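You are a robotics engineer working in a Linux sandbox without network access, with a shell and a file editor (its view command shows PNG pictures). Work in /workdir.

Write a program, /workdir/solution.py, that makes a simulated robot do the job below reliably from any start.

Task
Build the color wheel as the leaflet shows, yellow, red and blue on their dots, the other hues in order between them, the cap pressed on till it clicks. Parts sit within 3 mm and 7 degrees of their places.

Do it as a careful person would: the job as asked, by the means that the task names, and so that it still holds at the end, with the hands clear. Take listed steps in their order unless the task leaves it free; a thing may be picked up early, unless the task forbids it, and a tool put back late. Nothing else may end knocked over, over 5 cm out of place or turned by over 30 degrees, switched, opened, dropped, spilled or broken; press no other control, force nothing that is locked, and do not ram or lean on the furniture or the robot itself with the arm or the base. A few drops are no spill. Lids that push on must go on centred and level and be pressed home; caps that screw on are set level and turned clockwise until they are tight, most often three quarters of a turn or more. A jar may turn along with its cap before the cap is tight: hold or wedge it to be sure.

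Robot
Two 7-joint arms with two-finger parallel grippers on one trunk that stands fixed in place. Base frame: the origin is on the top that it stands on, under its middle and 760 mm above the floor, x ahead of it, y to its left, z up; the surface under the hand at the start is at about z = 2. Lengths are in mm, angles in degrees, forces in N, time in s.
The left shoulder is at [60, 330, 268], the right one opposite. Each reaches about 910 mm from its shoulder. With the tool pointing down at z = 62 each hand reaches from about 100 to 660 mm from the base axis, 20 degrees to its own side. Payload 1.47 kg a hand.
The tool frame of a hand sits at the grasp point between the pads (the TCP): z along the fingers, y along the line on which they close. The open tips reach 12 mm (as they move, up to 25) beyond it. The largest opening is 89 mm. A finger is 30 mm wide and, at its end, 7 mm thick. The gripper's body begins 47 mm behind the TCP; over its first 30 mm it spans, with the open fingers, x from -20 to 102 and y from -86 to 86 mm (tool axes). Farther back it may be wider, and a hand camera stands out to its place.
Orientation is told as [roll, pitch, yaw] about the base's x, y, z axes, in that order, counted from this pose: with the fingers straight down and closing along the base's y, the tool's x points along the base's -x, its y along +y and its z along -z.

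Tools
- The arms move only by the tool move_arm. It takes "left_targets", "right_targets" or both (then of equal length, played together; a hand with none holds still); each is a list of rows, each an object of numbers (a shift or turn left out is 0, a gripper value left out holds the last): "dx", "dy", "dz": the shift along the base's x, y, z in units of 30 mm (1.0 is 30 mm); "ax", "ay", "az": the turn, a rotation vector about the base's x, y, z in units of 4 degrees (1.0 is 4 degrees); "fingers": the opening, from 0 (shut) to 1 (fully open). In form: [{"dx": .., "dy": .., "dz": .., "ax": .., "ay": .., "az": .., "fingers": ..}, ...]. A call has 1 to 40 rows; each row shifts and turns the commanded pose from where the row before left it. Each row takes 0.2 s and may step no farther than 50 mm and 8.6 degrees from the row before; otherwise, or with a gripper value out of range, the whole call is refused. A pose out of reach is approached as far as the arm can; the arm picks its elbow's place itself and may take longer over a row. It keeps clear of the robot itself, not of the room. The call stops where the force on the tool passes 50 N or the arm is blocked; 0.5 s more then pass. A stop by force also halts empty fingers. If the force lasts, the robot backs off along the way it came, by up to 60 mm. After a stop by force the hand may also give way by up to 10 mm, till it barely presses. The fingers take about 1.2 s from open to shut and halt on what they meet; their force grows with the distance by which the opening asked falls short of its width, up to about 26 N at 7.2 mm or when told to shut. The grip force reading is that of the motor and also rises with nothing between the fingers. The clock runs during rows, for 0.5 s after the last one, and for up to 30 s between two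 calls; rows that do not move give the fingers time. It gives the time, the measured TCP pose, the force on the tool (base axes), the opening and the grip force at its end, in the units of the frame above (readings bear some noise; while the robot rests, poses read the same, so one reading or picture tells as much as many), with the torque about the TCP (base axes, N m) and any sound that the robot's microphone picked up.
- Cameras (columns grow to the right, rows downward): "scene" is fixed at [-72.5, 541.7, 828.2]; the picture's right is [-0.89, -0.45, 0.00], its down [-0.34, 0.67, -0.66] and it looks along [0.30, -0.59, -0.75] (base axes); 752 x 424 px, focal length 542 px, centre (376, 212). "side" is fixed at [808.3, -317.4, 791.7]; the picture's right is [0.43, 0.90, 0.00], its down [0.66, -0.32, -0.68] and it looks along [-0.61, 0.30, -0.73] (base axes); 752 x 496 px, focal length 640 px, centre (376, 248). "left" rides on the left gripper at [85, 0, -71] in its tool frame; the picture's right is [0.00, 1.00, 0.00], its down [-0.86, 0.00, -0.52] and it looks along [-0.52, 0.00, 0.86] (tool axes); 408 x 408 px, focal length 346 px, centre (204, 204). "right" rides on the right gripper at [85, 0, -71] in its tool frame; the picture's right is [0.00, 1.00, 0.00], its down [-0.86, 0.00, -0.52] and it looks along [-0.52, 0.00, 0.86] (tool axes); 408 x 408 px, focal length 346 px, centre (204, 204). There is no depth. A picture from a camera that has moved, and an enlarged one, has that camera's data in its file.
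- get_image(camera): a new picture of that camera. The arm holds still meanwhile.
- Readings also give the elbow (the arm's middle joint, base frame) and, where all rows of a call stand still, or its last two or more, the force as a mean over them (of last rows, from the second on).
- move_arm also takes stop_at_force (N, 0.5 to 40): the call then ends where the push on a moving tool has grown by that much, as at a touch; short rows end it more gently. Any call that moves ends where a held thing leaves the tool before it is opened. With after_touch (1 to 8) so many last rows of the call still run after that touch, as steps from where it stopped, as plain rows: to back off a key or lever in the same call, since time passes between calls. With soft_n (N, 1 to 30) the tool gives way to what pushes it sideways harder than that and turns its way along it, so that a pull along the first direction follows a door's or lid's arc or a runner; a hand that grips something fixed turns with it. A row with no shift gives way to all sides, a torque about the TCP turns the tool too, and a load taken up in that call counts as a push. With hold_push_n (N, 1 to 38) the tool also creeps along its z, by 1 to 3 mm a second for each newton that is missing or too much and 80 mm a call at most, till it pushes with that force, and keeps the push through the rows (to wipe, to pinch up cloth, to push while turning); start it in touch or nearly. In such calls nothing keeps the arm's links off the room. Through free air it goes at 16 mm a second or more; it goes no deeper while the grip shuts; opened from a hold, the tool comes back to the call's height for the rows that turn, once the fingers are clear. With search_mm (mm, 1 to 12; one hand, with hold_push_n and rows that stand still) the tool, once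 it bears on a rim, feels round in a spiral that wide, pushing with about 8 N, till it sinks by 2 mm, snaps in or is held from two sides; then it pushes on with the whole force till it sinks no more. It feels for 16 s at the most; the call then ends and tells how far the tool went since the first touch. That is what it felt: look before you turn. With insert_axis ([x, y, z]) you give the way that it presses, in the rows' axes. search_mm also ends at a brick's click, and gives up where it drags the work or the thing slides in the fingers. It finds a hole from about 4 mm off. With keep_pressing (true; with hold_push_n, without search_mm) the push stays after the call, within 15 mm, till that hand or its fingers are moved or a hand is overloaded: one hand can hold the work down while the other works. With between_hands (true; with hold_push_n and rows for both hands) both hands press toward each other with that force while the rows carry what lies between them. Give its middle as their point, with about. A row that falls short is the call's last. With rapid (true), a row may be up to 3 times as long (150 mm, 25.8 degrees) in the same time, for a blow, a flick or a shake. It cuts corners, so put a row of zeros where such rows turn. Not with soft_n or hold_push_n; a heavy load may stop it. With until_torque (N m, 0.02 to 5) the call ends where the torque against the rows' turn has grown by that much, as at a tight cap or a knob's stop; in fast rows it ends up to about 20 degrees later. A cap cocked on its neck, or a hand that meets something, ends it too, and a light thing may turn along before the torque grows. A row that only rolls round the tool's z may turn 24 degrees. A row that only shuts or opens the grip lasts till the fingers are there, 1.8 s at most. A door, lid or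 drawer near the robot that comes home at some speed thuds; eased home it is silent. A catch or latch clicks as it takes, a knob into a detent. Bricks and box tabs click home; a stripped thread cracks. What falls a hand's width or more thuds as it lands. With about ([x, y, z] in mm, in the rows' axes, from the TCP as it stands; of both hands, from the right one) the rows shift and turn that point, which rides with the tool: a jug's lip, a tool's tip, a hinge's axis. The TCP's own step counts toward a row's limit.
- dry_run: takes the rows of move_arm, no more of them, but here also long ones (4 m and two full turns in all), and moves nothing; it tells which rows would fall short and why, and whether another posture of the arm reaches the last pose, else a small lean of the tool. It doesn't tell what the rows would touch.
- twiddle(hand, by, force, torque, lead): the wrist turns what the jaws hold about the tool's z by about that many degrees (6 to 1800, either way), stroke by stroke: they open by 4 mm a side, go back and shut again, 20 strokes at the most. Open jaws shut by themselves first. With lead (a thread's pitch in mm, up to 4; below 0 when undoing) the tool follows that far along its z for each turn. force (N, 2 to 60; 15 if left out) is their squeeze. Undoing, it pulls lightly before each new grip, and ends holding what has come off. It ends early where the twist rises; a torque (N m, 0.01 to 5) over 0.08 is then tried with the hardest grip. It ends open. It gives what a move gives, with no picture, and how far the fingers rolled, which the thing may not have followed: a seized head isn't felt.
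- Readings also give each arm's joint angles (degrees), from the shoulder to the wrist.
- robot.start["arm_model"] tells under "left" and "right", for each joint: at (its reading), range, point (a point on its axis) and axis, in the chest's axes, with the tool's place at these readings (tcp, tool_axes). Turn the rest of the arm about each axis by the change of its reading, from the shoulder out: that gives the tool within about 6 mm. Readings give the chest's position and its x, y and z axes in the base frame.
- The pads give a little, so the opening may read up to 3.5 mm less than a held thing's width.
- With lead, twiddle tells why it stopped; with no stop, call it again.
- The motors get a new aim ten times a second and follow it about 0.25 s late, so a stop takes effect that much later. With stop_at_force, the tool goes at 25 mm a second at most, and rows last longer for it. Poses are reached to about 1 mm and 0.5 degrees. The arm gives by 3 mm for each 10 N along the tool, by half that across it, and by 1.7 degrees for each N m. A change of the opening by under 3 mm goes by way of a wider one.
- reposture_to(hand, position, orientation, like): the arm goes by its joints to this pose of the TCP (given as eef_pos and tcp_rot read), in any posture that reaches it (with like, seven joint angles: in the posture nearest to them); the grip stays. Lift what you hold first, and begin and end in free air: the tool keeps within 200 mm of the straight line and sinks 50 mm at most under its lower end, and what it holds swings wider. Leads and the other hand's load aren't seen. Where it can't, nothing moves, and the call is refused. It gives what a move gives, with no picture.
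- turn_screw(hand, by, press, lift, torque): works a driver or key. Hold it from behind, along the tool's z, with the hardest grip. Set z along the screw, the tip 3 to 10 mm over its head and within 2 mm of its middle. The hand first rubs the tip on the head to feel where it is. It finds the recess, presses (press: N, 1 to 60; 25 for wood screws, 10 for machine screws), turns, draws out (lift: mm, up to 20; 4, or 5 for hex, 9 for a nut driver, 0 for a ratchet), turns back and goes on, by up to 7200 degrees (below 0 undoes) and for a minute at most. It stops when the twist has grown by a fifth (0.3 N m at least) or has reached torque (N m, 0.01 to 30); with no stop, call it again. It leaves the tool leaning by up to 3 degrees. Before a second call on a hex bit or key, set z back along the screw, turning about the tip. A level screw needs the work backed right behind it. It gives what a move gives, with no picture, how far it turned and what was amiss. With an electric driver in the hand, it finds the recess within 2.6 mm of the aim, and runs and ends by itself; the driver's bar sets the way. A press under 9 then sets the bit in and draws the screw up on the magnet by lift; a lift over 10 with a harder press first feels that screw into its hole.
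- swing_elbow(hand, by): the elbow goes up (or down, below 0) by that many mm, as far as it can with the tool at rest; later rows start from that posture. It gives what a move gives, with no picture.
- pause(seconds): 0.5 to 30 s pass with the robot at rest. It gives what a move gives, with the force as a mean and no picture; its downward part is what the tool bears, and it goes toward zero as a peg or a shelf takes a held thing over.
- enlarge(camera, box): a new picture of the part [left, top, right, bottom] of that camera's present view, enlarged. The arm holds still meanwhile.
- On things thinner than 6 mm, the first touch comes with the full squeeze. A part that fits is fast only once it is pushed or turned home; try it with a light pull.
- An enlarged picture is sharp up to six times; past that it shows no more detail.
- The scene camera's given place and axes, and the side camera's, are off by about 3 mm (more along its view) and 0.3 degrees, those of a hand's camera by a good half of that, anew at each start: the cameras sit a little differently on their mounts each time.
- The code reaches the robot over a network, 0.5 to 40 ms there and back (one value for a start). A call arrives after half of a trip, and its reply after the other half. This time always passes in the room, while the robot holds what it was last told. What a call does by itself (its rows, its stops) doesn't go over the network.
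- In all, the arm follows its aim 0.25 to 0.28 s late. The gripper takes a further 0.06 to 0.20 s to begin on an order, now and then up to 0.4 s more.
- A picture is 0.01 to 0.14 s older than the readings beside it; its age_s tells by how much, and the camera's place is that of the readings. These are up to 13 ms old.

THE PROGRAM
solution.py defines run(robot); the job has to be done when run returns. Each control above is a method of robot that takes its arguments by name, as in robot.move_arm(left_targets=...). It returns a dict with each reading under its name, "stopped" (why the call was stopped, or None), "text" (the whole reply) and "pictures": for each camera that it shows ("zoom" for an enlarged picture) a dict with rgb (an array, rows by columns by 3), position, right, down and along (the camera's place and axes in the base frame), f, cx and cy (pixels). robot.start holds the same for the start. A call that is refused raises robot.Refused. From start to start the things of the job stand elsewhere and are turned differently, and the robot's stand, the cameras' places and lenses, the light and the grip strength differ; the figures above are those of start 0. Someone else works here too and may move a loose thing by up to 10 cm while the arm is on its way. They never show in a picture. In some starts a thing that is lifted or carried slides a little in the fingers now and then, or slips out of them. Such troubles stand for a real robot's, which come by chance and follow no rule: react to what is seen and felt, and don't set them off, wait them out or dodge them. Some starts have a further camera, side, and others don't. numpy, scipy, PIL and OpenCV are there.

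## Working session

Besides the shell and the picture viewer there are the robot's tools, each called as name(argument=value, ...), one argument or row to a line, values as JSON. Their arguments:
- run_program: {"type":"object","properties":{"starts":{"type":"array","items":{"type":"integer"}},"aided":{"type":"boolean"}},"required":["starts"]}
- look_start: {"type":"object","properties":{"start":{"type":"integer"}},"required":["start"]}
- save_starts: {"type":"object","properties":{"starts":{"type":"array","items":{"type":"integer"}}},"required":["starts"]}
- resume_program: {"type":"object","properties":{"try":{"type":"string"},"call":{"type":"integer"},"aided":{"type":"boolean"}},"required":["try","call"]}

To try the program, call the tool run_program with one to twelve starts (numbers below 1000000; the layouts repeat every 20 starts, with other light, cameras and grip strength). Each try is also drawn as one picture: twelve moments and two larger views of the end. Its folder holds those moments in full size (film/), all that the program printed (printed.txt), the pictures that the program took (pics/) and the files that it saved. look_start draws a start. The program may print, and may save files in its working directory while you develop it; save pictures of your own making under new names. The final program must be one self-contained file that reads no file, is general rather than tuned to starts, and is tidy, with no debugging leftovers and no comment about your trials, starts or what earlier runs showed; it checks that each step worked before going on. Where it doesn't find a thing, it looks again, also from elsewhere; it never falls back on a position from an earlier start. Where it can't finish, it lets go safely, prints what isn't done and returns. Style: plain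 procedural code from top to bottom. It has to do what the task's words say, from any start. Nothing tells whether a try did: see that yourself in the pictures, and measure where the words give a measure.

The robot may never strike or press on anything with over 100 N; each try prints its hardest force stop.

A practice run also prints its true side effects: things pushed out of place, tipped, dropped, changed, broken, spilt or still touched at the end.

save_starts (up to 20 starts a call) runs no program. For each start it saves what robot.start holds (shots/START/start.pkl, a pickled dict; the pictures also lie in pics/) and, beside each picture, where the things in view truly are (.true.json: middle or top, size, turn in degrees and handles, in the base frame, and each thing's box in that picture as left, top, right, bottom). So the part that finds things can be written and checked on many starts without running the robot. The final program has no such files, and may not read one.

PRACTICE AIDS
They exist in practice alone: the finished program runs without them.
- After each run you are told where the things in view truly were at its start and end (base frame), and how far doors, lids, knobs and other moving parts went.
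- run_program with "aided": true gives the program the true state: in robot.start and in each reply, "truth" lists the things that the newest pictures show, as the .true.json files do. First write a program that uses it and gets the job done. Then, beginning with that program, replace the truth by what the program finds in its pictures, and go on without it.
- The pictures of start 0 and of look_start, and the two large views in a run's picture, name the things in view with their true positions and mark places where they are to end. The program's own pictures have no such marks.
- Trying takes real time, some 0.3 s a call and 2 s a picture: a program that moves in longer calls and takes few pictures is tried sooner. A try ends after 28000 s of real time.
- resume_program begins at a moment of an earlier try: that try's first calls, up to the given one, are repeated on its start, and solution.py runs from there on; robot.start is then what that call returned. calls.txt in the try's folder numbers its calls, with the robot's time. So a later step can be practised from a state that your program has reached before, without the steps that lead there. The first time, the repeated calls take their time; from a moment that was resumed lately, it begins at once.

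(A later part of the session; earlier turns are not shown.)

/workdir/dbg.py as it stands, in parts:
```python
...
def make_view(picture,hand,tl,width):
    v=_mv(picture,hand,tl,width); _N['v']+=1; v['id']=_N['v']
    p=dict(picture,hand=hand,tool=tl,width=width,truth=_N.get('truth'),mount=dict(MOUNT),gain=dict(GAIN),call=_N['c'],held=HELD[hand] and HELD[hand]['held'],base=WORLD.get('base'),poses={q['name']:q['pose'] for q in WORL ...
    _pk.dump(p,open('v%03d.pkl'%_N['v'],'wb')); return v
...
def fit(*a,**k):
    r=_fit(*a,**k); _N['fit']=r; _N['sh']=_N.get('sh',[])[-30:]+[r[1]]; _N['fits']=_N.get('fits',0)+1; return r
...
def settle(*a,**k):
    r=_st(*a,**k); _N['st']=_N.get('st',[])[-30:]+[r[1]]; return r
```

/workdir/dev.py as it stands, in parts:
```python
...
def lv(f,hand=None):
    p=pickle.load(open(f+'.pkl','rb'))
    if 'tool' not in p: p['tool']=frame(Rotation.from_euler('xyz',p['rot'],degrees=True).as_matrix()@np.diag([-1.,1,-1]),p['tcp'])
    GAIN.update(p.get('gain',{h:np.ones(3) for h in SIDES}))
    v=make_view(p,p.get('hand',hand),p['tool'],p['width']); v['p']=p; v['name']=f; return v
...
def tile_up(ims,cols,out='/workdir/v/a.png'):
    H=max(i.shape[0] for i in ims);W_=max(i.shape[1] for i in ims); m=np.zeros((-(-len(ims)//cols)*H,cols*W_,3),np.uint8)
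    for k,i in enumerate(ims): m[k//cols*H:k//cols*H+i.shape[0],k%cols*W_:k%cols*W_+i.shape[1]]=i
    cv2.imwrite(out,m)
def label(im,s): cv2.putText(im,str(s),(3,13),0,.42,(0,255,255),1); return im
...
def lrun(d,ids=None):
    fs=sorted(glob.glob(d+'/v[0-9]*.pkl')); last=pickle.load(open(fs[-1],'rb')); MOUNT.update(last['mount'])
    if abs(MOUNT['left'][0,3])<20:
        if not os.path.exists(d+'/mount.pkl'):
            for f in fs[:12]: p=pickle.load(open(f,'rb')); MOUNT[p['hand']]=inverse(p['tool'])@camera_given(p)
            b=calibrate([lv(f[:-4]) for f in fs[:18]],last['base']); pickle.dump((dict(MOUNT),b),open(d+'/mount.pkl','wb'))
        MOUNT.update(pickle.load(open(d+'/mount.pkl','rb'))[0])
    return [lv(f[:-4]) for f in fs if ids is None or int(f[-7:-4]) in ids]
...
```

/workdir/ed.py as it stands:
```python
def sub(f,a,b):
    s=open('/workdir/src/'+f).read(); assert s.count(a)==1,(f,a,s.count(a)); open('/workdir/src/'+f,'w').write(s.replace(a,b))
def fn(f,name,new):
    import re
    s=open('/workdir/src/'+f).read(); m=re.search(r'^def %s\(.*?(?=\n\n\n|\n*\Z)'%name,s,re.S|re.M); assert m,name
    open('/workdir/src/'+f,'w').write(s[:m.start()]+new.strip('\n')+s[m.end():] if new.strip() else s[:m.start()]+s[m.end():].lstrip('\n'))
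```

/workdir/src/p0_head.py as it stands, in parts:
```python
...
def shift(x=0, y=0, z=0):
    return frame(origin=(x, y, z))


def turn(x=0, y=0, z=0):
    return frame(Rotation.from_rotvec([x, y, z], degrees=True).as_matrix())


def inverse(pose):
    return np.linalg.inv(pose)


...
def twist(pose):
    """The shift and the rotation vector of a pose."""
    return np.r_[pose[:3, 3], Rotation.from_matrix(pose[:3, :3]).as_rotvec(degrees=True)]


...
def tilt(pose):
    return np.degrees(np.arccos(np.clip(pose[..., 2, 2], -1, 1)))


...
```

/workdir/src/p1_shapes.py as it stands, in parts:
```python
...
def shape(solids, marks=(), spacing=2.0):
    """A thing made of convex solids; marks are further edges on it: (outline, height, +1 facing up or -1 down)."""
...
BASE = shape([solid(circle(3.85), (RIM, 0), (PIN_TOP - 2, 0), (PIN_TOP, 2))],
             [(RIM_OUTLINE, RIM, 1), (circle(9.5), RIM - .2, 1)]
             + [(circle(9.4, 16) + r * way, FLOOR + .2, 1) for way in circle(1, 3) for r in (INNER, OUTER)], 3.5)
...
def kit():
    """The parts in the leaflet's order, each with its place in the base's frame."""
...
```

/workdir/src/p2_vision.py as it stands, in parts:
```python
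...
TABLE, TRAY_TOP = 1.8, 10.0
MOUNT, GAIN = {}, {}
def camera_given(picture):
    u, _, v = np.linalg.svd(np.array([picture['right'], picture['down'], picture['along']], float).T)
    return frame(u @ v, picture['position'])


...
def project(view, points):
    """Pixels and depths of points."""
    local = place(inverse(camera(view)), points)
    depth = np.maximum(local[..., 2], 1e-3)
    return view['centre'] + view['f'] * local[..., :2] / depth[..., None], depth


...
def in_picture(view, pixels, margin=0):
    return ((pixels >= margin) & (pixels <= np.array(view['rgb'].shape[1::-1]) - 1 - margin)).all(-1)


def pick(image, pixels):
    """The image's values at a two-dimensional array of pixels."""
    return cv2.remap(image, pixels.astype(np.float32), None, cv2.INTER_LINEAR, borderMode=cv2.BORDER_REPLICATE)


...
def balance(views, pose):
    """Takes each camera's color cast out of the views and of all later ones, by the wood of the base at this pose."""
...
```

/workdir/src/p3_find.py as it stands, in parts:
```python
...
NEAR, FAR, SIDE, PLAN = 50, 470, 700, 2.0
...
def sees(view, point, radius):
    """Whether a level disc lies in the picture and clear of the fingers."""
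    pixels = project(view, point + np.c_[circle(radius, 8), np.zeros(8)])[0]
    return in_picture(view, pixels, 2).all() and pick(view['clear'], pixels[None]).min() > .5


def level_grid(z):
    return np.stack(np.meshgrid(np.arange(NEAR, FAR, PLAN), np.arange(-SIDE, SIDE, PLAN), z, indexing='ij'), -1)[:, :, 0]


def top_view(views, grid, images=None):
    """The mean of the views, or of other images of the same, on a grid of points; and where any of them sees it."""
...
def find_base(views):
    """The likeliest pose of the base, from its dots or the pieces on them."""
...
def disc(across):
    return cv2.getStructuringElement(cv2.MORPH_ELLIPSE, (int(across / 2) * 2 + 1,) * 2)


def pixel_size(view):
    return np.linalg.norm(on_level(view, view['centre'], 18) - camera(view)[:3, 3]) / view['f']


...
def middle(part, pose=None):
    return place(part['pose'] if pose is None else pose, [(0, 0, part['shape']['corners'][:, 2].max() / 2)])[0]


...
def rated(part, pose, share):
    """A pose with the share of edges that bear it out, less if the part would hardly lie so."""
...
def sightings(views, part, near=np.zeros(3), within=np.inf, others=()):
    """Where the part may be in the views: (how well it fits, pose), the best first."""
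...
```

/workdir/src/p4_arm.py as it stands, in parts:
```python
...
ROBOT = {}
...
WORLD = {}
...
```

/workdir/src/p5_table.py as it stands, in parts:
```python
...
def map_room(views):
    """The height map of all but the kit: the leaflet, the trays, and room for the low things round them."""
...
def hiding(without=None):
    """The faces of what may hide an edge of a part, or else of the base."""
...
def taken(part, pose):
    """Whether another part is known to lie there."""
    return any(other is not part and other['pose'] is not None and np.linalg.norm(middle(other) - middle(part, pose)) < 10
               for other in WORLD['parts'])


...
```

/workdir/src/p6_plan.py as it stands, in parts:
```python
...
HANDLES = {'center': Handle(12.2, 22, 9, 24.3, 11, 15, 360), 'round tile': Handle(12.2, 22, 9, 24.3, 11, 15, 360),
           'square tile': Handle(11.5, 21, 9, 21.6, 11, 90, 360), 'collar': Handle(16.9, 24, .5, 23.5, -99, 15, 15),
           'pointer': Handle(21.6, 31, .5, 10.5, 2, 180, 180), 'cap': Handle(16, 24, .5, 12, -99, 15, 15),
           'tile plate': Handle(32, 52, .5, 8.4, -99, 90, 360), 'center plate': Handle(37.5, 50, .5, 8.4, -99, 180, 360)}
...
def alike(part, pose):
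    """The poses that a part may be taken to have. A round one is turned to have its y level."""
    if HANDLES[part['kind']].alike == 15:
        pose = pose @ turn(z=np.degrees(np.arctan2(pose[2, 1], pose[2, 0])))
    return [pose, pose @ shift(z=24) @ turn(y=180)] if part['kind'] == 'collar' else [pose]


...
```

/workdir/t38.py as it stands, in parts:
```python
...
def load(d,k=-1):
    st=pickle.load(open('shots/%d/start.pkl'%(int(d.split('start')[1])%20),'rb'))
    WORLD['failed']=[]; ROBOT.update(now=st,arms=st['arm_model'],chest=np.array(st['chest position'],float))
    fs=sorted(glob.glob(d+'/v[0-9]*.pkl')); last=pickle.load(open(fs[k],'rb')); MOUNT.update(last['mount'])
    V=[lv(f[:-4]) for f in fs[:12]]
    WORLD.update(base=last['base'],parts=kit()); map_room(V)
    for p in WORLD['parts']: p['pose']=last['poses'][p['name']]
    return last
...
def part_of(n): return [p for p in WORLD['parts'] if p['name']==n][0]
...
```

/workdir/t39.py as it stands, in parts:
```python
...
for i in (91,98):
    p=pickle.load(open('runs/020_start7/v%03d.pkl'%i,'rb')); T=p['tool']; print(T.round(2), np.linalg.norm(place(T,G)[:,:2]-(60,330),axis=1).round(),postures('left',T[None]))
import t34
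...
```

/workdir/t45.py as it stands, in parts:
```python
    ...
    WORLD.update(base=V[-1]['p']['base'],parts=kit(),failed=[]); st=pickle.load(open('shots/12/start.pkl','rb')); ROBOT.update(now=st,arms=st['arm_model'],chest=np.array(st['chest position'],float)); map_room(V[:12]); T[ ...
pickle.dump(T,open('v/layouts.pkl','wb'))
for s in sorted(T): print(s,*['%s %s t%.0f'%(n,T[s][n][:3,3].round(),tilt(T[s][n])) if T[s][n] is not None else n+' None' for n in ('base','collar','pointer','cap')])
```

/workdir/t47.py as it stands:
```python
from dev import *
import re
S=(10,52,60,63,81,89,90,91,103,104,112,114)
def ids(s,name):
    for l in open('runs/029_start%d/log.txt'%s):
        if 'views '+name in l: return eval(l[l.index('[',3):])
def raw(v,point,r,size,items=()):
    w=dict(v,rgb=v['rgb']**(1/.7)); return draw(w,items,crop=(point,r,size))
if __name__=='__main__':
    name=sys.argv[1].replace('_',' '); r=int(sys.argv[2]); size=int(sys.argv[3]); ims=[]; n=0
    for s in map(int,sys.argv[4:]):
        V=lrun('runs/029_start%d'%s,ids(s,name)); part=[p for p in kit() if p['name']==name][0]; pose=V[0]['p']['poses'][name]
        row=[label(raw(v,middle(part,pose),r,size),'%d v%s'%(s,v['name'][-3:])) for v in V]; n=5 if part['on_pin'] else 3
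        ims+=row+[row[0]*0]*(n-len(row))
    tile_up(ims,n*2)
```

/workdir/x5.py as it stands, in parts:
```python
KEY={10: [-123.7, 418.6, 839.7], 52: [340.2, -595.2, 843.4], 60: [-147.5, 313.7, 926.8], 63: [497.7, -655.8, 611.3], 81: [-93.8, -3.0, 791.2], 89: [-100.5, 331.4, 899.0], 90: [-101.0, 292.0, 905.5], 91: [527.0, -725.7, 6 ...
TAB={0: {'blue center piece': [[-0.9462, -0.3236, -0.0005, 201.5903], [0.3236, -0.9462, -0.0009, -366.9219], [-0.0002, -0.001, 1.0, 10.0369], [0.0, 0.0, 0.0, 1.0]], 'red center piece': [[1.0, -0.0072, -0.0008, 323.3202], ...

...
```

View /workdir/v/a.png

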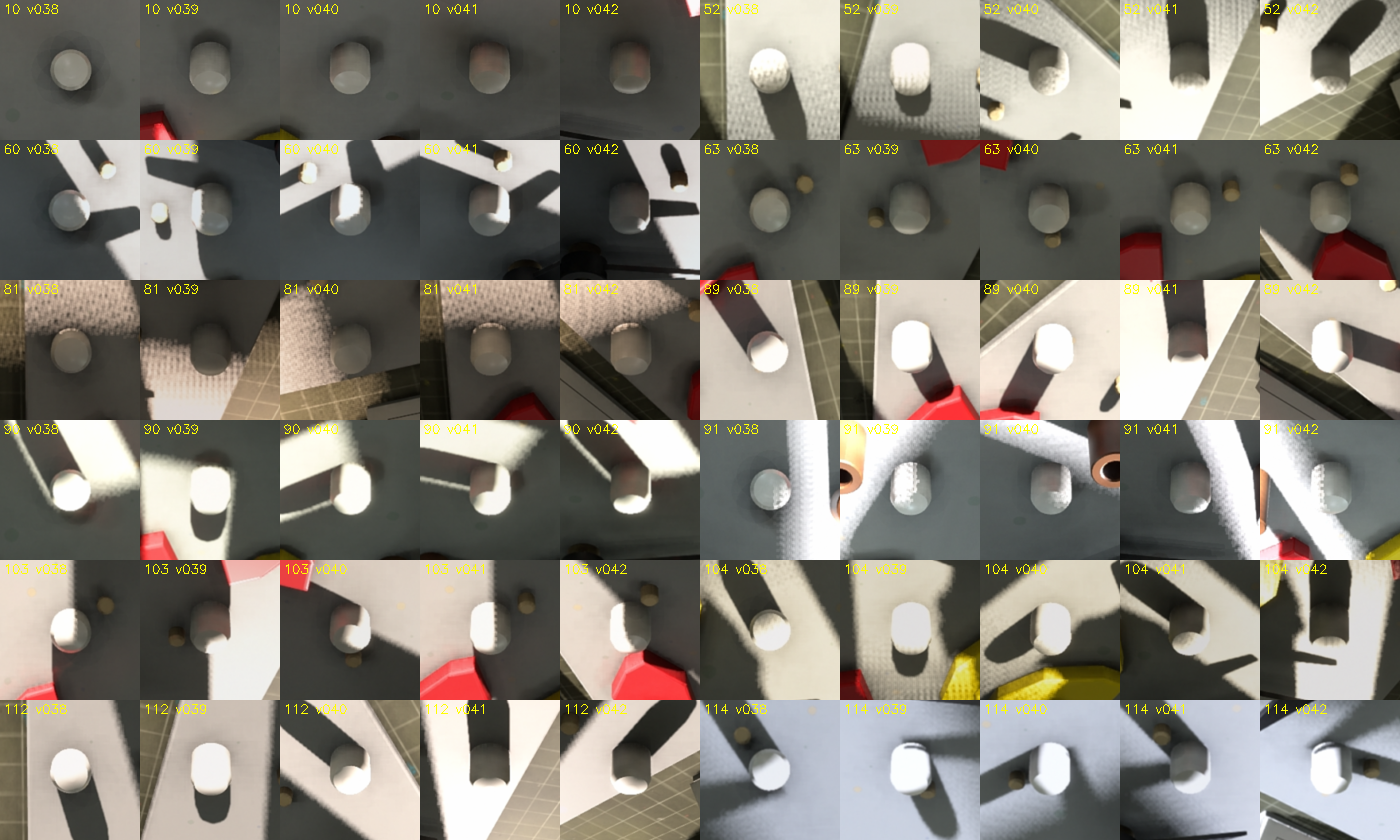

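```bash
cd /workdir && export OMP_NUM_THREADS=1 && python t47.py yellow_center_piece 52 150 52 60 89 90 104 112 114 10 && cp v/a.png v/b.png && python t47.py red_center_piece 52 150 10 60 89 90 91 103 && cp v/a.png v/c.png &&  python t47.py collar 28 130 52 60 81 91 104 112 && cp v/a.png v/d.png && python t47.py pointer 75 130 52 81 91 112 && python -c "
import cv2,numpy as np
I=[cv2.imread('v/%s.png'%n) for n in 'bcda']; W=max(i.shape[1] for i in I)
a=np.vstack([np.pad(i,((0,0),(0,W-i.shape[1]),(0,0))) for i in I]); cv2.imwrite('v/a.png',a); print(a.shape)"
```

```text
(1700, 1300, 3)
```

View /workdir/v/a.png

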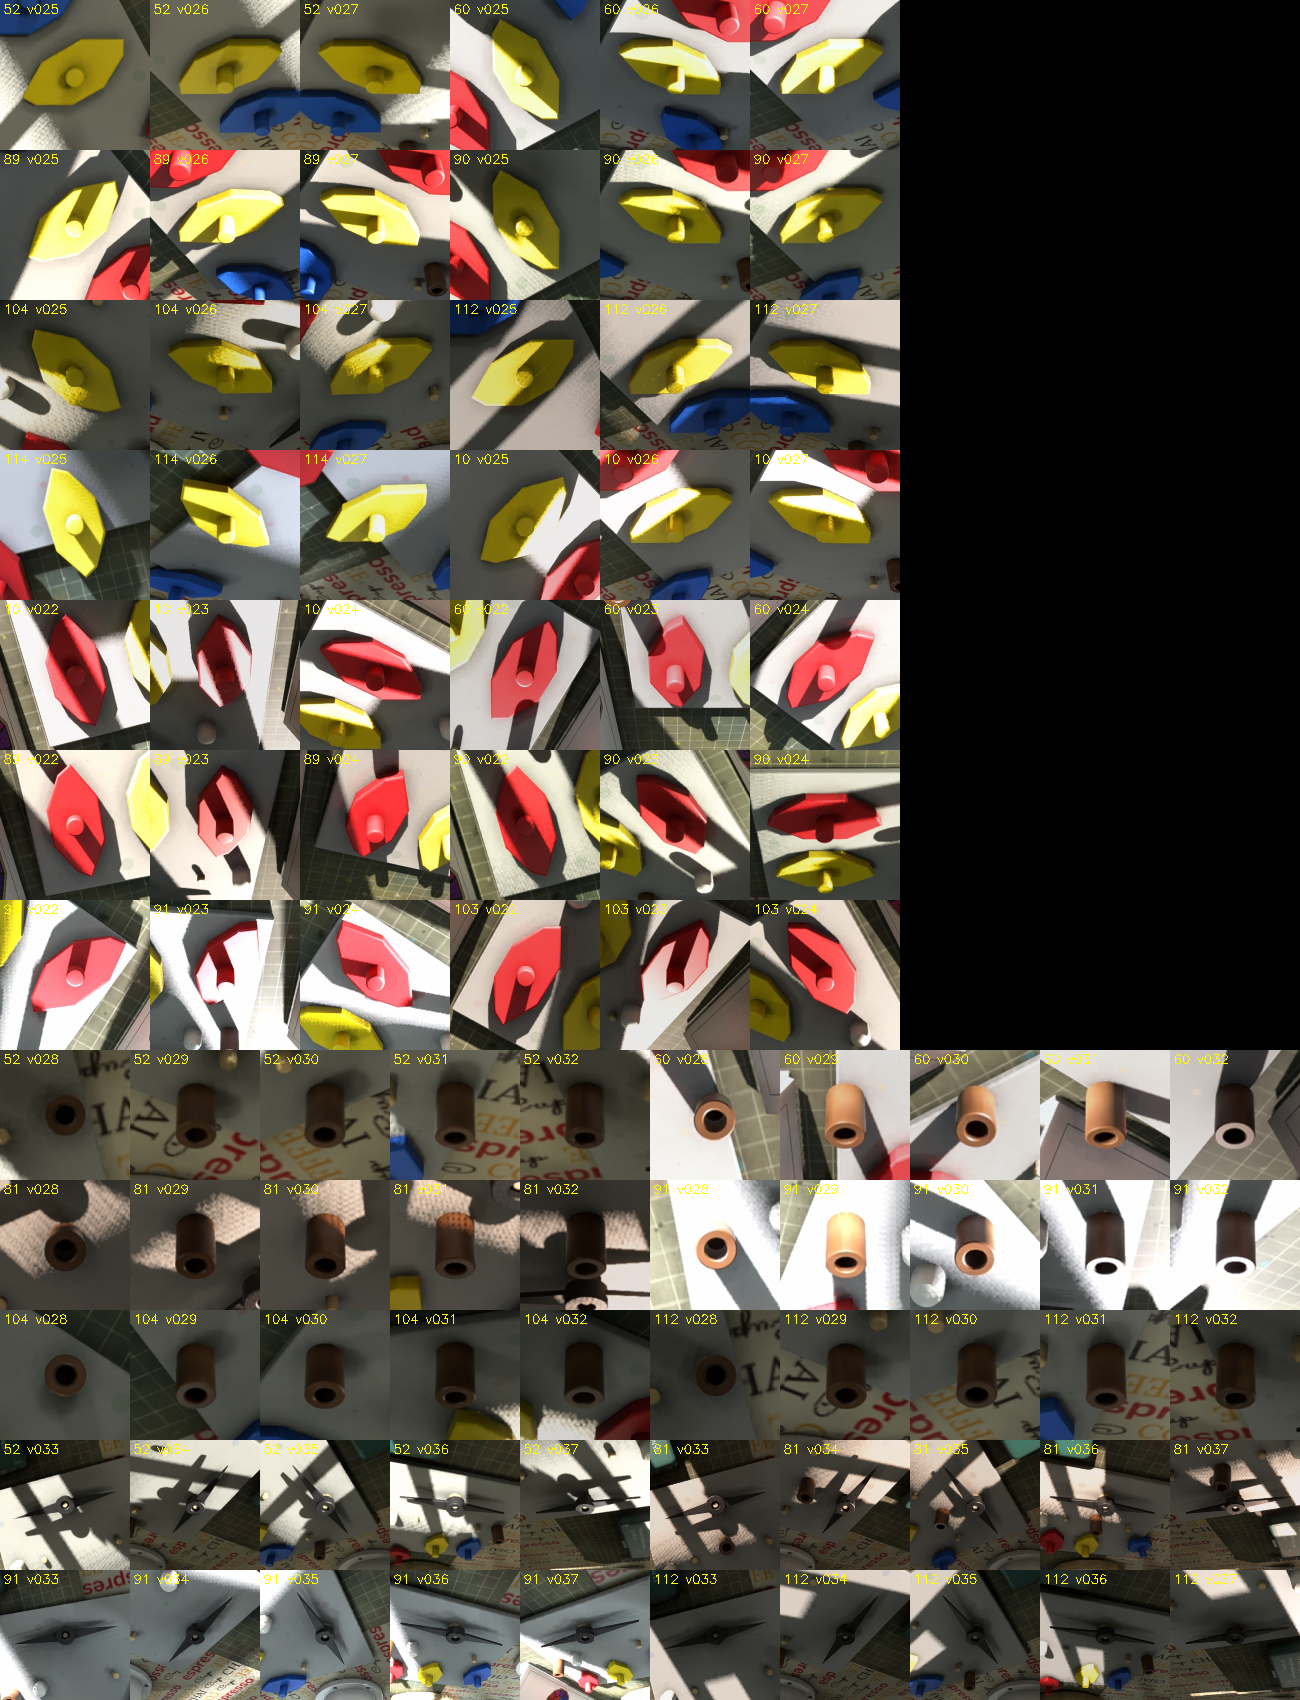

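```bash
cd /workdir && export OMP_NUM_THREADS=1 && cat > t48.py <<'E'
# offline check of the finders on the sunny data: python t48.py mode starts...
from t47 import *
from t38 import load,_p,part_of
from multiprocessing import Pool
LAY=pickle.load(open('v/layouts.pkl','rb'))
def err(part,pose,true):
    if pose is None: return 999,999
    d=np.linalg.norm(middle(part,pose)-middle(part,true)); off=min((inverse(true)@o for o in alike(part,pose)),key=tilt); per=HANDLES[part['kind']].alike
    yaw=(np.degrees(np.arctan2(off[1,0],off[0,0]))+per/2)%per-per/2
    return d,max(tilt(off),abs(yaw)*(per>15))
def rundir(s): return [d for d in ('runs/029_start%d'%s,'runs/024_start%d'%s,'runs/022_start%d'%s,'runs/020_start%d'%s) if os.path.exists(d+'/v018.pkl')][0]
def setup(s):
    d=rundir(s); st=pickle.load(open('shots/%d/start.pkl'%(s%20),'rb'))
    WORLD.update(failed=[],parts=kit()); ROBOT.update(now=st,arms=st['arm_model'],chest=np.array(st['chest position'],float))
    p=pickle.load(open(d+'/v019.pkl','rb')); MOUNT.update(p['mount']); WORLD['base']=p['base']
    V=[lv(d+'/v%03d'%i) for i in range(1,19)]
    balance(V,WORLD['base']); G=dict(GAIN); map_room(V[:12]); WORLD['views']=V[:12]
    return d,V,G
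def lg(d,i,G):
    p=pickle.load(open(d+'/v%03d.pkl'%i,'rb')); GAIN.update(G); v=make_view(p,p['hand'],p['tool'],p['width']); v['p']=p; v['name']='%03d'%i; return v
def true(s,name):
    T=LAY[s%20][name]; return None if T is None else np.array(T)
def base_test(s):
    d,V,G=setup(s); b=WORLD['base']; W=[lv(d+'/v%03d'%i) for i in range(1,19)]
    for v in W[:12]: MOUNT[v['hand']]=inverse(v['tool'])@camera_given(v['p'])
    g=find_base(W[:12]); sh=[fit([v],BASE,g,None,(5,5,2,.5,.5,4),(6,4,3,2,1.5,1,1))[1] for v in W[12:]]
    return '%d base off %s shares %s gain %s trays %d'%(s,twist(inverse(b)@g).round(0)[[0,1,5]],np.round(sh,2),[x.round(2).tolist() for x in G.values()],len(WORLD['trays']))
def survey_test(s,which=slice(None)):
    d,V,G=setup(s); out=[]
    for part in WORLD['parts'][which]:
        T=true(s,part['name']); found=[(sh,p) for sh,p in sightings(V[:12],part) if sh>.2 and not taken(part,p)][:4]
        part['pose']=found[0][1] if found else None
        if T is None: continue
        e=[err(part,p,T) for _,p in found]; k=[i for i,x in enumerate(e) if x[0]<12]
        if k!=[0] or e[0][0]>4 or e[0][1]>12 or found[0][0]<.4 or part['on_pin']: out.append('%s %s'%(part['name'].replace(' center piece','C').replace(' tile',''),'MISS%s'%[round(f[0],2) for f in found] if not k else '%s%.2f(%.0f/%.0f)%s'%('#%d '%k[0] if k[0] else '',found[k[0]][0],*e[k[0]],[round(f[0],2) for i,f in enumerate(found[:2]) if i!=k[0]] or '')))
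    return '%d: '%s+'; '.join(out)
def pin_test(s): return survey_test(s,slice(-3,None))
def close_test(s):
    d,V,G=setup(s); out=[]; rng=np.random.default_rng(s)
    for part in WORLD['parts']: part['pose']=true(s,part['name'])
    for part in WORLD['parts'][:3]+WORLD['parts'][-3:]:
        T=part['pose']; C=[lg(d,i,G) for i in ids(s,part['name'])]; others=hiding(part); r=[]
        for pair in ([C[0],C[1]],[C[0],C[2]]):
            guess=shift(*rng.normal(0,1.5,3))@T@turn(z=rng.normal(0,4))
            sh,p=rated(part,*settle(pair,part,guess,others=others)); f=[x for x in sightings(pair,part,middle(part,T),80,others) if not taken(part,x[1])]
            e=err(part,p,T); e2=err(part,f[0][1],T) if f else (99,99)
            r.append('%.0f%s|%s'%(100*sh,'(%.1f/%.0f)'%e if e[0]>1.2 or e[1]>3 else '','%.0f%s'%(100*f[0][0],'(%.0f/%.0f)'%e2 if e2[0]>1.5 or e2[1]>4 else '') if f else '-'))
        out.append('%s %s'%(part['name'][:3],' '.join(r)))
    return '%d: '%s+'; '.join(out)
if __name__=='__main__':
    f=globals()[sys.argv[1]+'_test']; SS=[int(a) for a in sys.argv[2:]] or S
    with Pool(2) as P:
        for r in P.imap(f,SS): print(r,flush=True)
E
time python t48.py base; time python t48.py survey; time python t48.py close
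```

```text
10 base off [-0.  0. -0.] shares [0.93 0.95 0.94 0.94 0.96 0.95] gain [[0.95, 1.01, 1.07], [0.98, 1.01, 1.01]] trays 2
52 base off [ 0. -0. -0.] shares [0.96 0.94 0.95 0.96 0.96 0.97] gain [[0.96, 0.99, 1.08], [0.94, 1.0, 1.12]] trays 2
60 base off [ 0.  0. -0.] shares [0.93 0.87 0.84 0.92 0.89 0.92] gain [[1.01, 1.02, 0.97], [1.03, 1.01, 0.95]] trays 2
63 base off [-0. -2.  0.] shares [0.91 0.9  0.87 0.9  0.89 0.89] gain [[0.96, 1.01, 1.05], [1.0, 1.0, 1.01]] trays 2
81 base off [-0. -1.  0.] shares [0.96 0.95 0.94 0.95 0.97 0.96] gain [[1.0, 0.99, 1.0], [0.94, 1.02, 1.07]] trays 2
89 base off [ 2. -1. -0.] shares [0.93 0.91 0.88 0.92 0.89 0.92] gain [[1.03, 1.01, 0.95], [1.01, 1.01, 0.96]] trays 2
90 base off [ 1. -2.  0.] shares [0.95 0.95 0.94 0.56 0.96 0.96] gain [[1.07, 0.98, 0.93], [1.0, 0.99, 1.01]] trays 2
91 base off [ 0.  0. -0.] shares [0.92 0.89 0.87 0.87 0.73 0.88] gain [[1.03, 1.04, 0.91], [1.16, 1.06, 0.82]] trays 2
103 base off [ 1. -0. -0.] shares [0.93 0.9  0.88 0.94 0.89 0.91] gain [[0.96, 1.02, 1.04], [0.98, 1.02, 1.01]] trays 2
104 base off [ 0. -0.  0.] shares [0.95 0.96 0.93 0.96 0.97 0.96] gain [[0.98, 0.99, 1.05], [0.98, 0.99, 1.04]] trays 2
112 base off [ 1.  2. -0.] shares [0.95 0.94 0.94 0.95 0.95 0.97] gain [[1.02, 0.99, 0.99], [0.98, 1.0, 1.03]] trays 2
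114 base off [-0.  1. -0.] shares [0.95 0.94 0.92 0.96 0.91 0.96] gain [[1.03, 1.02, 0.94], [1.03, 1.03, 0.93]] trays 2
10: redC 0.38(1/1); collar 0.84(1/0)[np.float64(0.26)]; pointer 0.80(1/0)[np.float64(0.29)]; cap 0.70(1/0)
52: collar 0.76(1/0)[np.float64(0.3)]; pointer MISS[np.float64(0.37), np.float64(0.32), np.float64(0.27), np.float64(0.27)]; cap MISS[np.float64(0.28)]
60: yellowC MISS[]; collar 0.73(0/0); pointer 0.77(0/0)[np.float64(0.29)]; cap MISS[np.float64(0.3)]
63: collar 0.80(0/0)[np.float64(0.33)]; pointer 0.75(0/0)[np.float64(0.34)]; cap 0.68(0/0)[np.float64(0.44)]
81: collar 0.77(0/0); pointer MISS[np.float64(0.4), np.float64(0.35), np.float64(0.34), np.float64(0.29)]; cap MISS[np.float64(0.31)]
89: yellowC MISS[]; collar 0.77(1/0)[np.float64(0.31)]; pointer 0.74(1/0)[np.float64(0.31)]; cap MISS[np.float64(0.25)]
90: collar 0.78(1/0); pointer 0.77(1/0)[np.float64(0.38)]; cap MISS[np.float64(0.21)]
91: redC MISS[]; collar MISS[]; pointer 0.74(1/0)[np.float64(0.33)]; cap MISS[]
103: redC MISS[]; collar 0.83(1/0); pointer 0.77(1/0)[np.float64(0.41)]; cap MISS[np.float64(0.35)]
104: collar 0.79(0/0)[np.float64(0.35)]; pointer 0.75(1/0)[np.float64(0.39)]; cap MISS[np.float64(0.24)]
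112: yellowC MISS[]; collar 0.79(0/0)[np.float64(0.22)]; pointer 0.73(1/0)[np.float64(0.36)]; cap MISS[]
114: collar 0.58(0/1); pointer 0.77(0/0)[np.float64(0.36)]; cap 0.40(4/21)
10: blu 94|94 93|93; red 69|68 84|83; yel 76|76 76|76; col 90(1.6/0)|90(2/0) 90(1.5/0)|88(2/0); poi 40(0.9/5)|85 86|86; cap 82|82 84|83
52: blu 90|89 86|86; red 80|79 77|77; yel 94|93 92|92; col 86|34(3/15) 86|86; poi 52(1.6/7)|13(89/44) 76|24(142/113); cap 70|- 58|20(75/102)
60: blu 93|92 89|88; red 79|79 80|79; yel 70|-59(7/140) 70|-54(8/138); col 84|79 82|61(2/8); poi 84|62(3/6) 33(1.1/5)|82; cap 76|- 77|-
63: blu 92|91 94|94; red 94|93 93|93; yel 90|91 92|92; col 87|26(13/6) 89|25(15/0); poi 85|84 34(0.8/5)|82; cap 78|52(6/0) 78|76
81: blu 87|87 86|86; red 86|86 94|94; yel 94|94 93|93; col 87|31(13/6) 86|15(4/87); poi 32(2.0/4)|- 75|-; cap 68|30(50/0) 76|22(60/86)
89: blu 84|84 87|86; red 64|69 83|82; yel 65|- 63|-; col 87|49 80|44(3/10); poi 42(4.7/3)|81 82|59(4/11); cap 60(1.1/6)|56(1/8) 66(1.4/6)|64(1/6)
90: blu 93|93 94|94; red 87|86 88|88; yel 85|85 87|86; col 83(1.4/0)|31(7/41) 48(2.1/8)|59(2/0); poi 83|82 62(0.3/5)|57(7/0); cap 59(0.4/5)|- 65|31(6/38)
91: blu 94|93 95|95; red 63|-5(24/92) 71|-33(12/174); yel 93|93 92|92; col 74|33(3/35) 72|29(2/22); poi 83|82 36(1.3/8)|69; cap 77|- 73|-
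103: blu 93|93 94|94; red 60|61 73|72; yel 93|93 93|93; col 86|25(18/5) 88|26(15/0); poi 84|84 85|85; cap 50(0.8/9)|34(1/92) 75|40(3/45)
104: blu 94|94 95|95; red 91|90 93|93; yel 89|88 89|89; col 85|85 90|28(14/0); poi 83|83 84|83; cap 71|59 39(2.6/13)|70
112: blu 91|90 85|83; red 87|87 87|87; yel 77|76 74|74; col 85|84 85|84; poi 80(1.6/0)|79(2/0) 86|62(4/9); cap 71|69 70|29(14/6)
114: blu 81|79 82|78; red 82(1.4/5)|54(1/6) 85(1.6/4)|84(2/4); yel 64|62 34(4.0/5)|59; col 65|65 61|45; poi 79|79 80|80; cap 65|49(1/10) 64|47(1/8)
real	0m26.663s
user	0m44.924s
sys	0m4.628s

real	4m25.962s
user	8m17.605s
sys	0m4.521s

real	2m19.854s
user	4m16.559s
sys	0m3.505s
```

```bash
cd /workdir && export OMP_NUM_THREADS=1 && cat > t49.py <<'E'
from t48 import *
ims=[]
for s,name in ((60,'yellow center piece'),(89,'yellow center piece'),(112,'yellow center piece'),(91,'red center piece'),(103,'red center piece'),(91,'collar'),(52,'pointer'),(81,'pointer'),(52,'cap'),(60,'cap'),(81,'cap'),(89,'cap'),(90,'cap'),(91,'cap'),(103,'cap'),(104,'cap'),(112,'cap'),(114,'cap')):
    V=lrun('runs/029_start%d'%s,range(1,13)); part=[p for p in kit() if p['name']==name][0]; P=middle(part,true(s,name))
    row=[label(raw(v,P,{'cap':30,'collar':30,'pointer':75}.get(name,55),130),'%d v%s'%(s,v['name'][-2:])) for v in V if sees(v,P,8)][:5]
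    ims+=row+[row[0]*0]*(5-len(row))
tile_up(ims,10)
E
python t49.py
```

```text
(no output)
```

View /workdir/v/a.png

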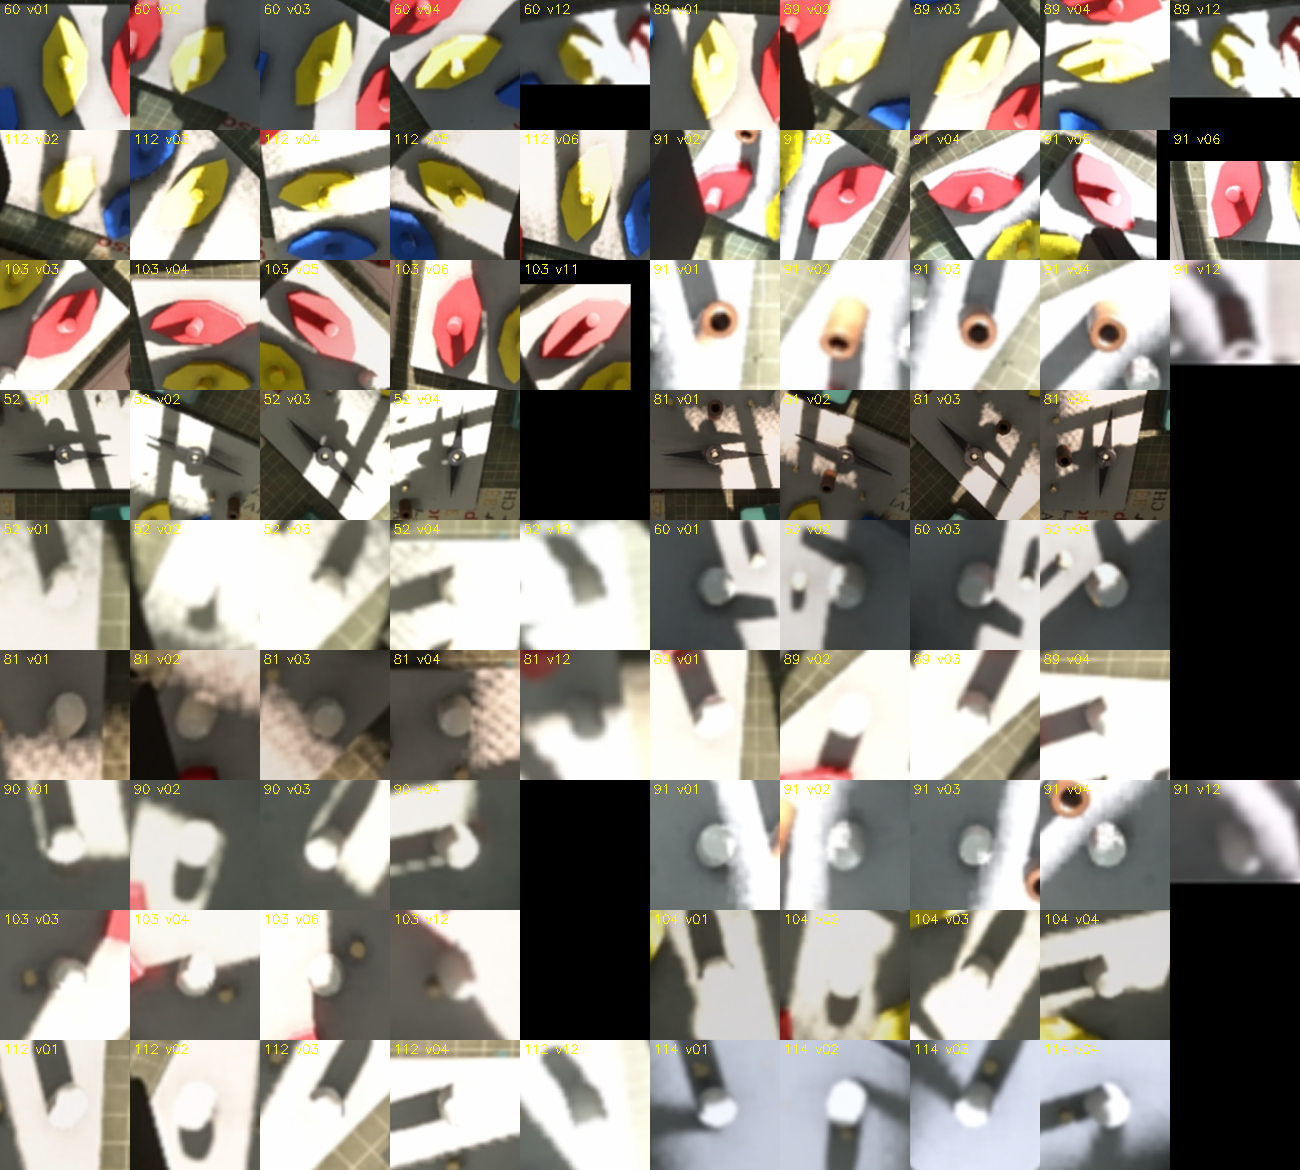

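```bash
cd /workdir && export OMP_NUM_THREADS=1 && cat > t50.py <<'E'
from dev import *
d='runs/024_start32'; fs=sorted(glob.glob(d+'/v[0-9]*.pkl')); P=[pickle.load(open(f,'rb')) for f in fs]; n=0
for i,(a,b) in enumerate(zip(P,P[1:])):
    if np.abs(a['tool']-b['tool']).max()<.3 and a['f']>1.2*b['f'] and a['hand']==b['hand']:
        H,W=a['rgb'].shape[:2]; u,v=np.meshgrid(np.arange(W),np.arange(H)); k=b['f']/a['f']
        m=cv2.remap(b['rgb'],((u+.5-a['cx'])*k+b['cx']-.5).astype('f4'),((v+.5-a['cy'])*k+b['cy']-.5).astype('f4'),1)
        print(i+1,round(1/k,1),a['rgb'].mean().round(),m.mean().round(),b['rgb'].mean().round(),a['rgb'].max(),b['rgb'].max(),(a['rgb'].max(2)>245).mean().round(2),(m.max(2)>245).mean().round(2))
for s in (10,52,60,63,81,89,90,91,103,104,112,114):
    Q=[pickle.load(open('runs/029_start%d/v%03d.pkl'%(s,i),'rb')) for i in (1,2,3,4,12,38,39,40,41,42)]
    print(s,[int(np.percentile(q['rgb'].max(2),99.5)) for q in Q],[int(q['rgb'].mean()) for q in Q])
E
python t50.py
```

```text
22 1.7 60.0 60.0 69.0 241 237 0.0 0.0
34 1.7 61.0 61.0 80.0 255 255 0.06 0.02
43 1.6 73.0 74.0 68.0 255 255 0.14 0.13
109 1.6 75.0 74.0 85.0 255 255 0.09 0.09
118 1.7 80.0 84.0 88.0 255 255 0.17 0.17
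127 1.6 60.0 57.0 78.0 255 255 0.08 0.07
135 1.6 43.0 49.0 63.0 255 255 0.0 0.0
150 1.6 71.0 65.0 79.0 255 255 0.06 0.0
159 1.8 77.0 63.0 84.0 255 255 0.16 0.14
10 [255, 255, 241, 255, 255, 255, 255, 249, 247, 255] [95, 97, 92, 97, 83, 103, 102, 98, 88, 101]
52 [255, 255, 255, 255, 255, 255, 252, 254, 255, 255] [84, 95, 82, 92, 72, 119, 101, 121, 113, 113]
60 [254, 234, 255, 247, 255, 233, 227, 244, 243, 233] [79, 76, 88, 87, 65, 117, 112, 121, 109, 99]
63 [243, 220, 250, 246, 255, 241, 250, 238, 240, 239] [62, 53, 73, 73, 74, 81, 84, 73, 81, 75]
81 [247, 255, 225, 254, 255, 235, 225, 242, 232, 255] [71, 71, 62, 69, 62, 85, 79, 89, 82, 87]
89 [255, 255, 255, 255, 255, 255, 255, 255, 255, 255] [85, 85, 98, 104, 66, 133, 137, 149, 152, 132]
90 [250, 240, 255, 245, 255, 255, 255, 255, 251, 255] [81, 78, 85, 79, 72, 102, 95, 93, 88, 92]
91 [255, 255, 255, 255, 255, 255, 255, 255, 255, 255] [122, 112, 120, 119, 73, 138, 151, 122, 127, 146]
103 [255, 255, 255, 254, 255, 255, 244, 237, 252, 255] [84, 79, 93, 91, 76, 105, 106, 95, 100, 98]
104 [213, 228, 252, 220, 176, 239, 225, 228, 214, 224] [64, 70, 76, 66, 61, 102, 85, 93, 79, 89]
112 [255, 255, 255, 255, 255, 251, 248, 255, 255, 255] [80, 82, 89, 100, 73, 117, 120, 128, 139, 128]
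114 [244, 255, 255, 255, 255, 243, 255, 255, 245, 255] [80, 84, 98, 100, 67, 133, 142, 134, 125, 128]
```

```bash
cd /workdir && export OMP_NUM_THREADS=1 && cp -r src src_bak7 && cat > e3.py <<'E'
from ed import *
fn('p2_vision.py','likeness','''
def likeness(paint, rgb):
    """From 0 to 1: how well colors match a paint's hue and saturation. Glare pales them, towards yellow, cyan or magenta."""
    hue, saturation, value = cv2.split(cv2.cvtColor(rgb, cv2.COLOR_RGB2HSV))
    glare = np.clip((value - .7) / .2, 0, 1)
    drift = glare * float(15 * np.sin(np.radians(3 * paint.hue)))
    off = np.abs((hue - drift - paint.hue + 180) % 360 - 180) - np.abs(drift)
    return (np.clip(2 - 1.5 * off / paint.spread, 0, 1) * np.clip((saturation - paint.least * (1 - glare / 2)) / .1 + .5, 0, 1)
            * np.clip((paint.most - saturation) / .1 + .5, 0, 1))
''')
E
python e3.py; cat > t51.py <<'E'
from t48 import *
def edge_field(views,grid,eps,blur,half):
    total,count=0,1e-3
    for view in views:
        im=cv2.GaussianBlur(view['rgb'],(0,0),blur/pixel_size(view))
        if half:
            px=project(view,grid)[0]; seen=in_picture(view,px,3)*pick(view['clear'],px)>.9
            dx,dy=((pick(im,project(view,grid+s)[0])-pick(im,project(view,grid-s)[0]))/(2*half) for s in half*np.eye(3)[:2])
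        else:
            c,seen=top_view([view],grid,[im]); seen=cv2.erode(seen.astype(np.uint8),disc(3))
            dx,dy=cv2.Scharr(c,-1,0,1)/64,cv2.Scharr(c,-1,1,0)/64
        total=total+seen*((dx+1j*dy)**2).mean(2)/((dx**2+dy**2).mean(2)+eps**2); count=count+seen
    return total/(count+.5)
def sweep(views,part,eps=.006,blur=.5,half=0):
    point,piece,a,b=part['shape']['edges'].transpose(1,0,2); top=(np.abs(piece[:,2])<1e-3)&(np.maximum(a,b)[:,2]>.1)
    h=np.median(point[top,2]); top&=np.abs(point[:,2]-h)<4.5; point,piece=point[top],piece[top]
    yaws=np.arange(0,HANDLES[part['kind']].alike,4) if HANDLES[part['kind']].alike>15 else [0]
    best=[];
    for z in (TABLE,TRAY_TOP,16,23):
        grid=level_grid(z+h); F=edge_field(views,grid,eps,blur,half)
        like=top_view(views,grid,[np.dstack([likeness(part['paint'],v['rgb'])]*3) for v in views])[0][...,0]
        like=cv2.GaussianBlur(like,(0,0),2)
        sc=[]
        for yaw in yaws:
            P=(point[:,0]+1j*point[:,1])*np.exp(1j*np.radians(yaw))/PLAN; D=(piece[:,0]+1j*piece[:,1])*np.exp(1j*np.radians(yaw))
            n=int(np.abs(P).max())+2; K=np.zeros((2*n+1,)*2,complex); np.add.at(K,(np.round(P.real).astype(int)+n,np.round(P.imag).astype(int)+n),-D**2/np.abs(D)); K/=np.abs(D).sum()
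            sc.append(cv2.filter2D(F.real.astype('f4'),-1,K.real)+cv2.filter2D(F.imag.astype('f4'),-1,K.imag))
        sc=np.array(sc)*np.clip(2*like,0,1); best.append((sc.max(0),np.array(yaws)[sc.argmax(0)],grid-(0,0,h)))
    sc,yw,gr=(np.array(x) for x in zip(*best)); out=[]
    for _ in range(12):
        i=np.unravel_index(sc.argmax(),sc.shape); out.append((sc[i],shift(*gr[i])@turn(z=yw[i]))); sc[np.linalg.norm(gr[...,:2]-gr[i][:2],axis=-1)<12]=-1
    return out
def sw_test(s):
    d,V,G=setup(s); out=[]
    for name in NAMES:
        part=part_of(name); T=true(s,name)
        for views in (V[:12],[lg(d,i,G) for i in ids(s,name)[:2]]):
            r=[]
            for o in OPT:
                f=sweep(views,part,*o); k=[i for i,x in enumerate(f) if err(part,x[1],T)[0]<7]
                r.append('#%d %.0f/%.0f'%(k[0],100*f[k[0]][0],100*f[1 if k[0]==0 else 0][0]) if k else '-- /%.0f'%(100*f[0][0]))
            out.append(name[:3]+' '+', '.join(r))
    return '%d: '%s+' | '.join(out)
if __name__=='__main__':
    NAMES=[sys.argv[1].replace('_',' ')]; OPT=eval(sys.argv[2])
    with Pool(2) as P:
        for r in P.imap(sw_test,[int(a) for a in sys.argv[3:]] or S): print(r,flush=True)
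E
time python t51.py cap '[(.006,.5,0),(.003,.5,0),(.006,.5,.7),(.003,.5,.7)]'
```

```text
10: cap #0 76/59, #0 78/62, #0 72/56, #0 74/58 | cap #0 68/32, #0 70/34, #0 58/41, #0 60/42
52: cap -- /58, -- /61, -- /53, -- /56 | cap -- /55, -- /58, -- /43, -- /46
60: cap #11 42/56, -- /60, -- /53, -- /58 | cap #1 34/37, #3 36/47, #0 44/34, #0 46/38
63: cap #0 80/57, #0 82/59, #0 79/57, #0 80/58 | cap #0 65/33, #0 67/38, #0 58/32, #0 59/37
81: cap #7 48/56, #8 49/60, #2 49/55, #5 51/58 | cap #0 46/37, #0 48/38, #0 41/34, #0 44/38
89: cap -- /56, -- /58, -- /51, -- /54 | cap #0 53/34, #0 55/36, #0 45/31, #0 48/34
90: cap #1 55/56, #2 55/58, #1 54/56, #1 55/57 | cap -- /51, -- /51, -- /49, -- /50
91: cap -- /58, -- /61, #7 43/53, -- /55 | cap #0 48/30, #0 49/35, #0 46/30, #0 46/29
103: cap -- /58, -- /59, -- /58, -- /59 | cap -- /39, -- /40, -- /38, -- /39
104: cap -- /56, -- /60, -- /55, -- /57 | cap -- /52, -- /53, #0 48/34, #0 50/36
112: cap -- /57, -- /58, -- /60, -- /61 | cap #0 58/42, #0 59/43, #0 54/35, #0 54/37
114: cap #4 48/55, #7 49/57, #3 48/49, #4 49/52 | cap -- /47, #0 48/43, #0 43/33, #0 45/34
real	2m18.523s
user	4m20.467s
sys	0m7.301s
```

```bash
cd /workdir && export OMP_NUM_THREADS=1 && time python t51.py pointer '[(.006,.5,0)]' 52 81 91 60 104 112; python t51.py collar '[(.006,.5,0)]' 52 81 91 60 114 112; sed -i 's/\[round(f\[0\],2) for f in found\]/[round(float(f[0]),2) for f in found]/; s/\[round(f\[0\],2) for i,f/[round(float(f[0]),2) for i,f/' t48.py; cat >> t48.py <<'E'
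E
sed -i 's/^def close_test/def big_test(s): return survey_test(s,slice(0,15))\ndef close_test/' t48.py; time python t48.py big
```

```text
52: poi -- /50 | poi #1 36/36
81: poi #6 41/45 | poi #0 41/31
91: poi #0 52/46 | poi #0 48/38
60: poi #0 47/47 | poi #0 44/36
104: poi #2 48/51 | poi #0 45/35
112: poi #1 48/50 | poi #0 42/35
52: col #0 53/45 | col #0 63/19
81: col #0 50/31 | col #0 57/14
91: col #0 57/43 | col #0 60/37
60: col #0 51/38 | col #0 48/20
114: col -- /44 | col -- /15
112: col #0 52/27 | col #0 61/15
10: 
52: 
60: 
63: 
81: 
89: yellowC MISS[]
90: 
91: redC MISS[]
103: 
104: 
112: yellowC MISS[]
114: 
real	1m42.483s
user	3m5.173s
sys	0m14.153s

real	2m1.310s
user	3m33.935s
sys	0m3.402s
```

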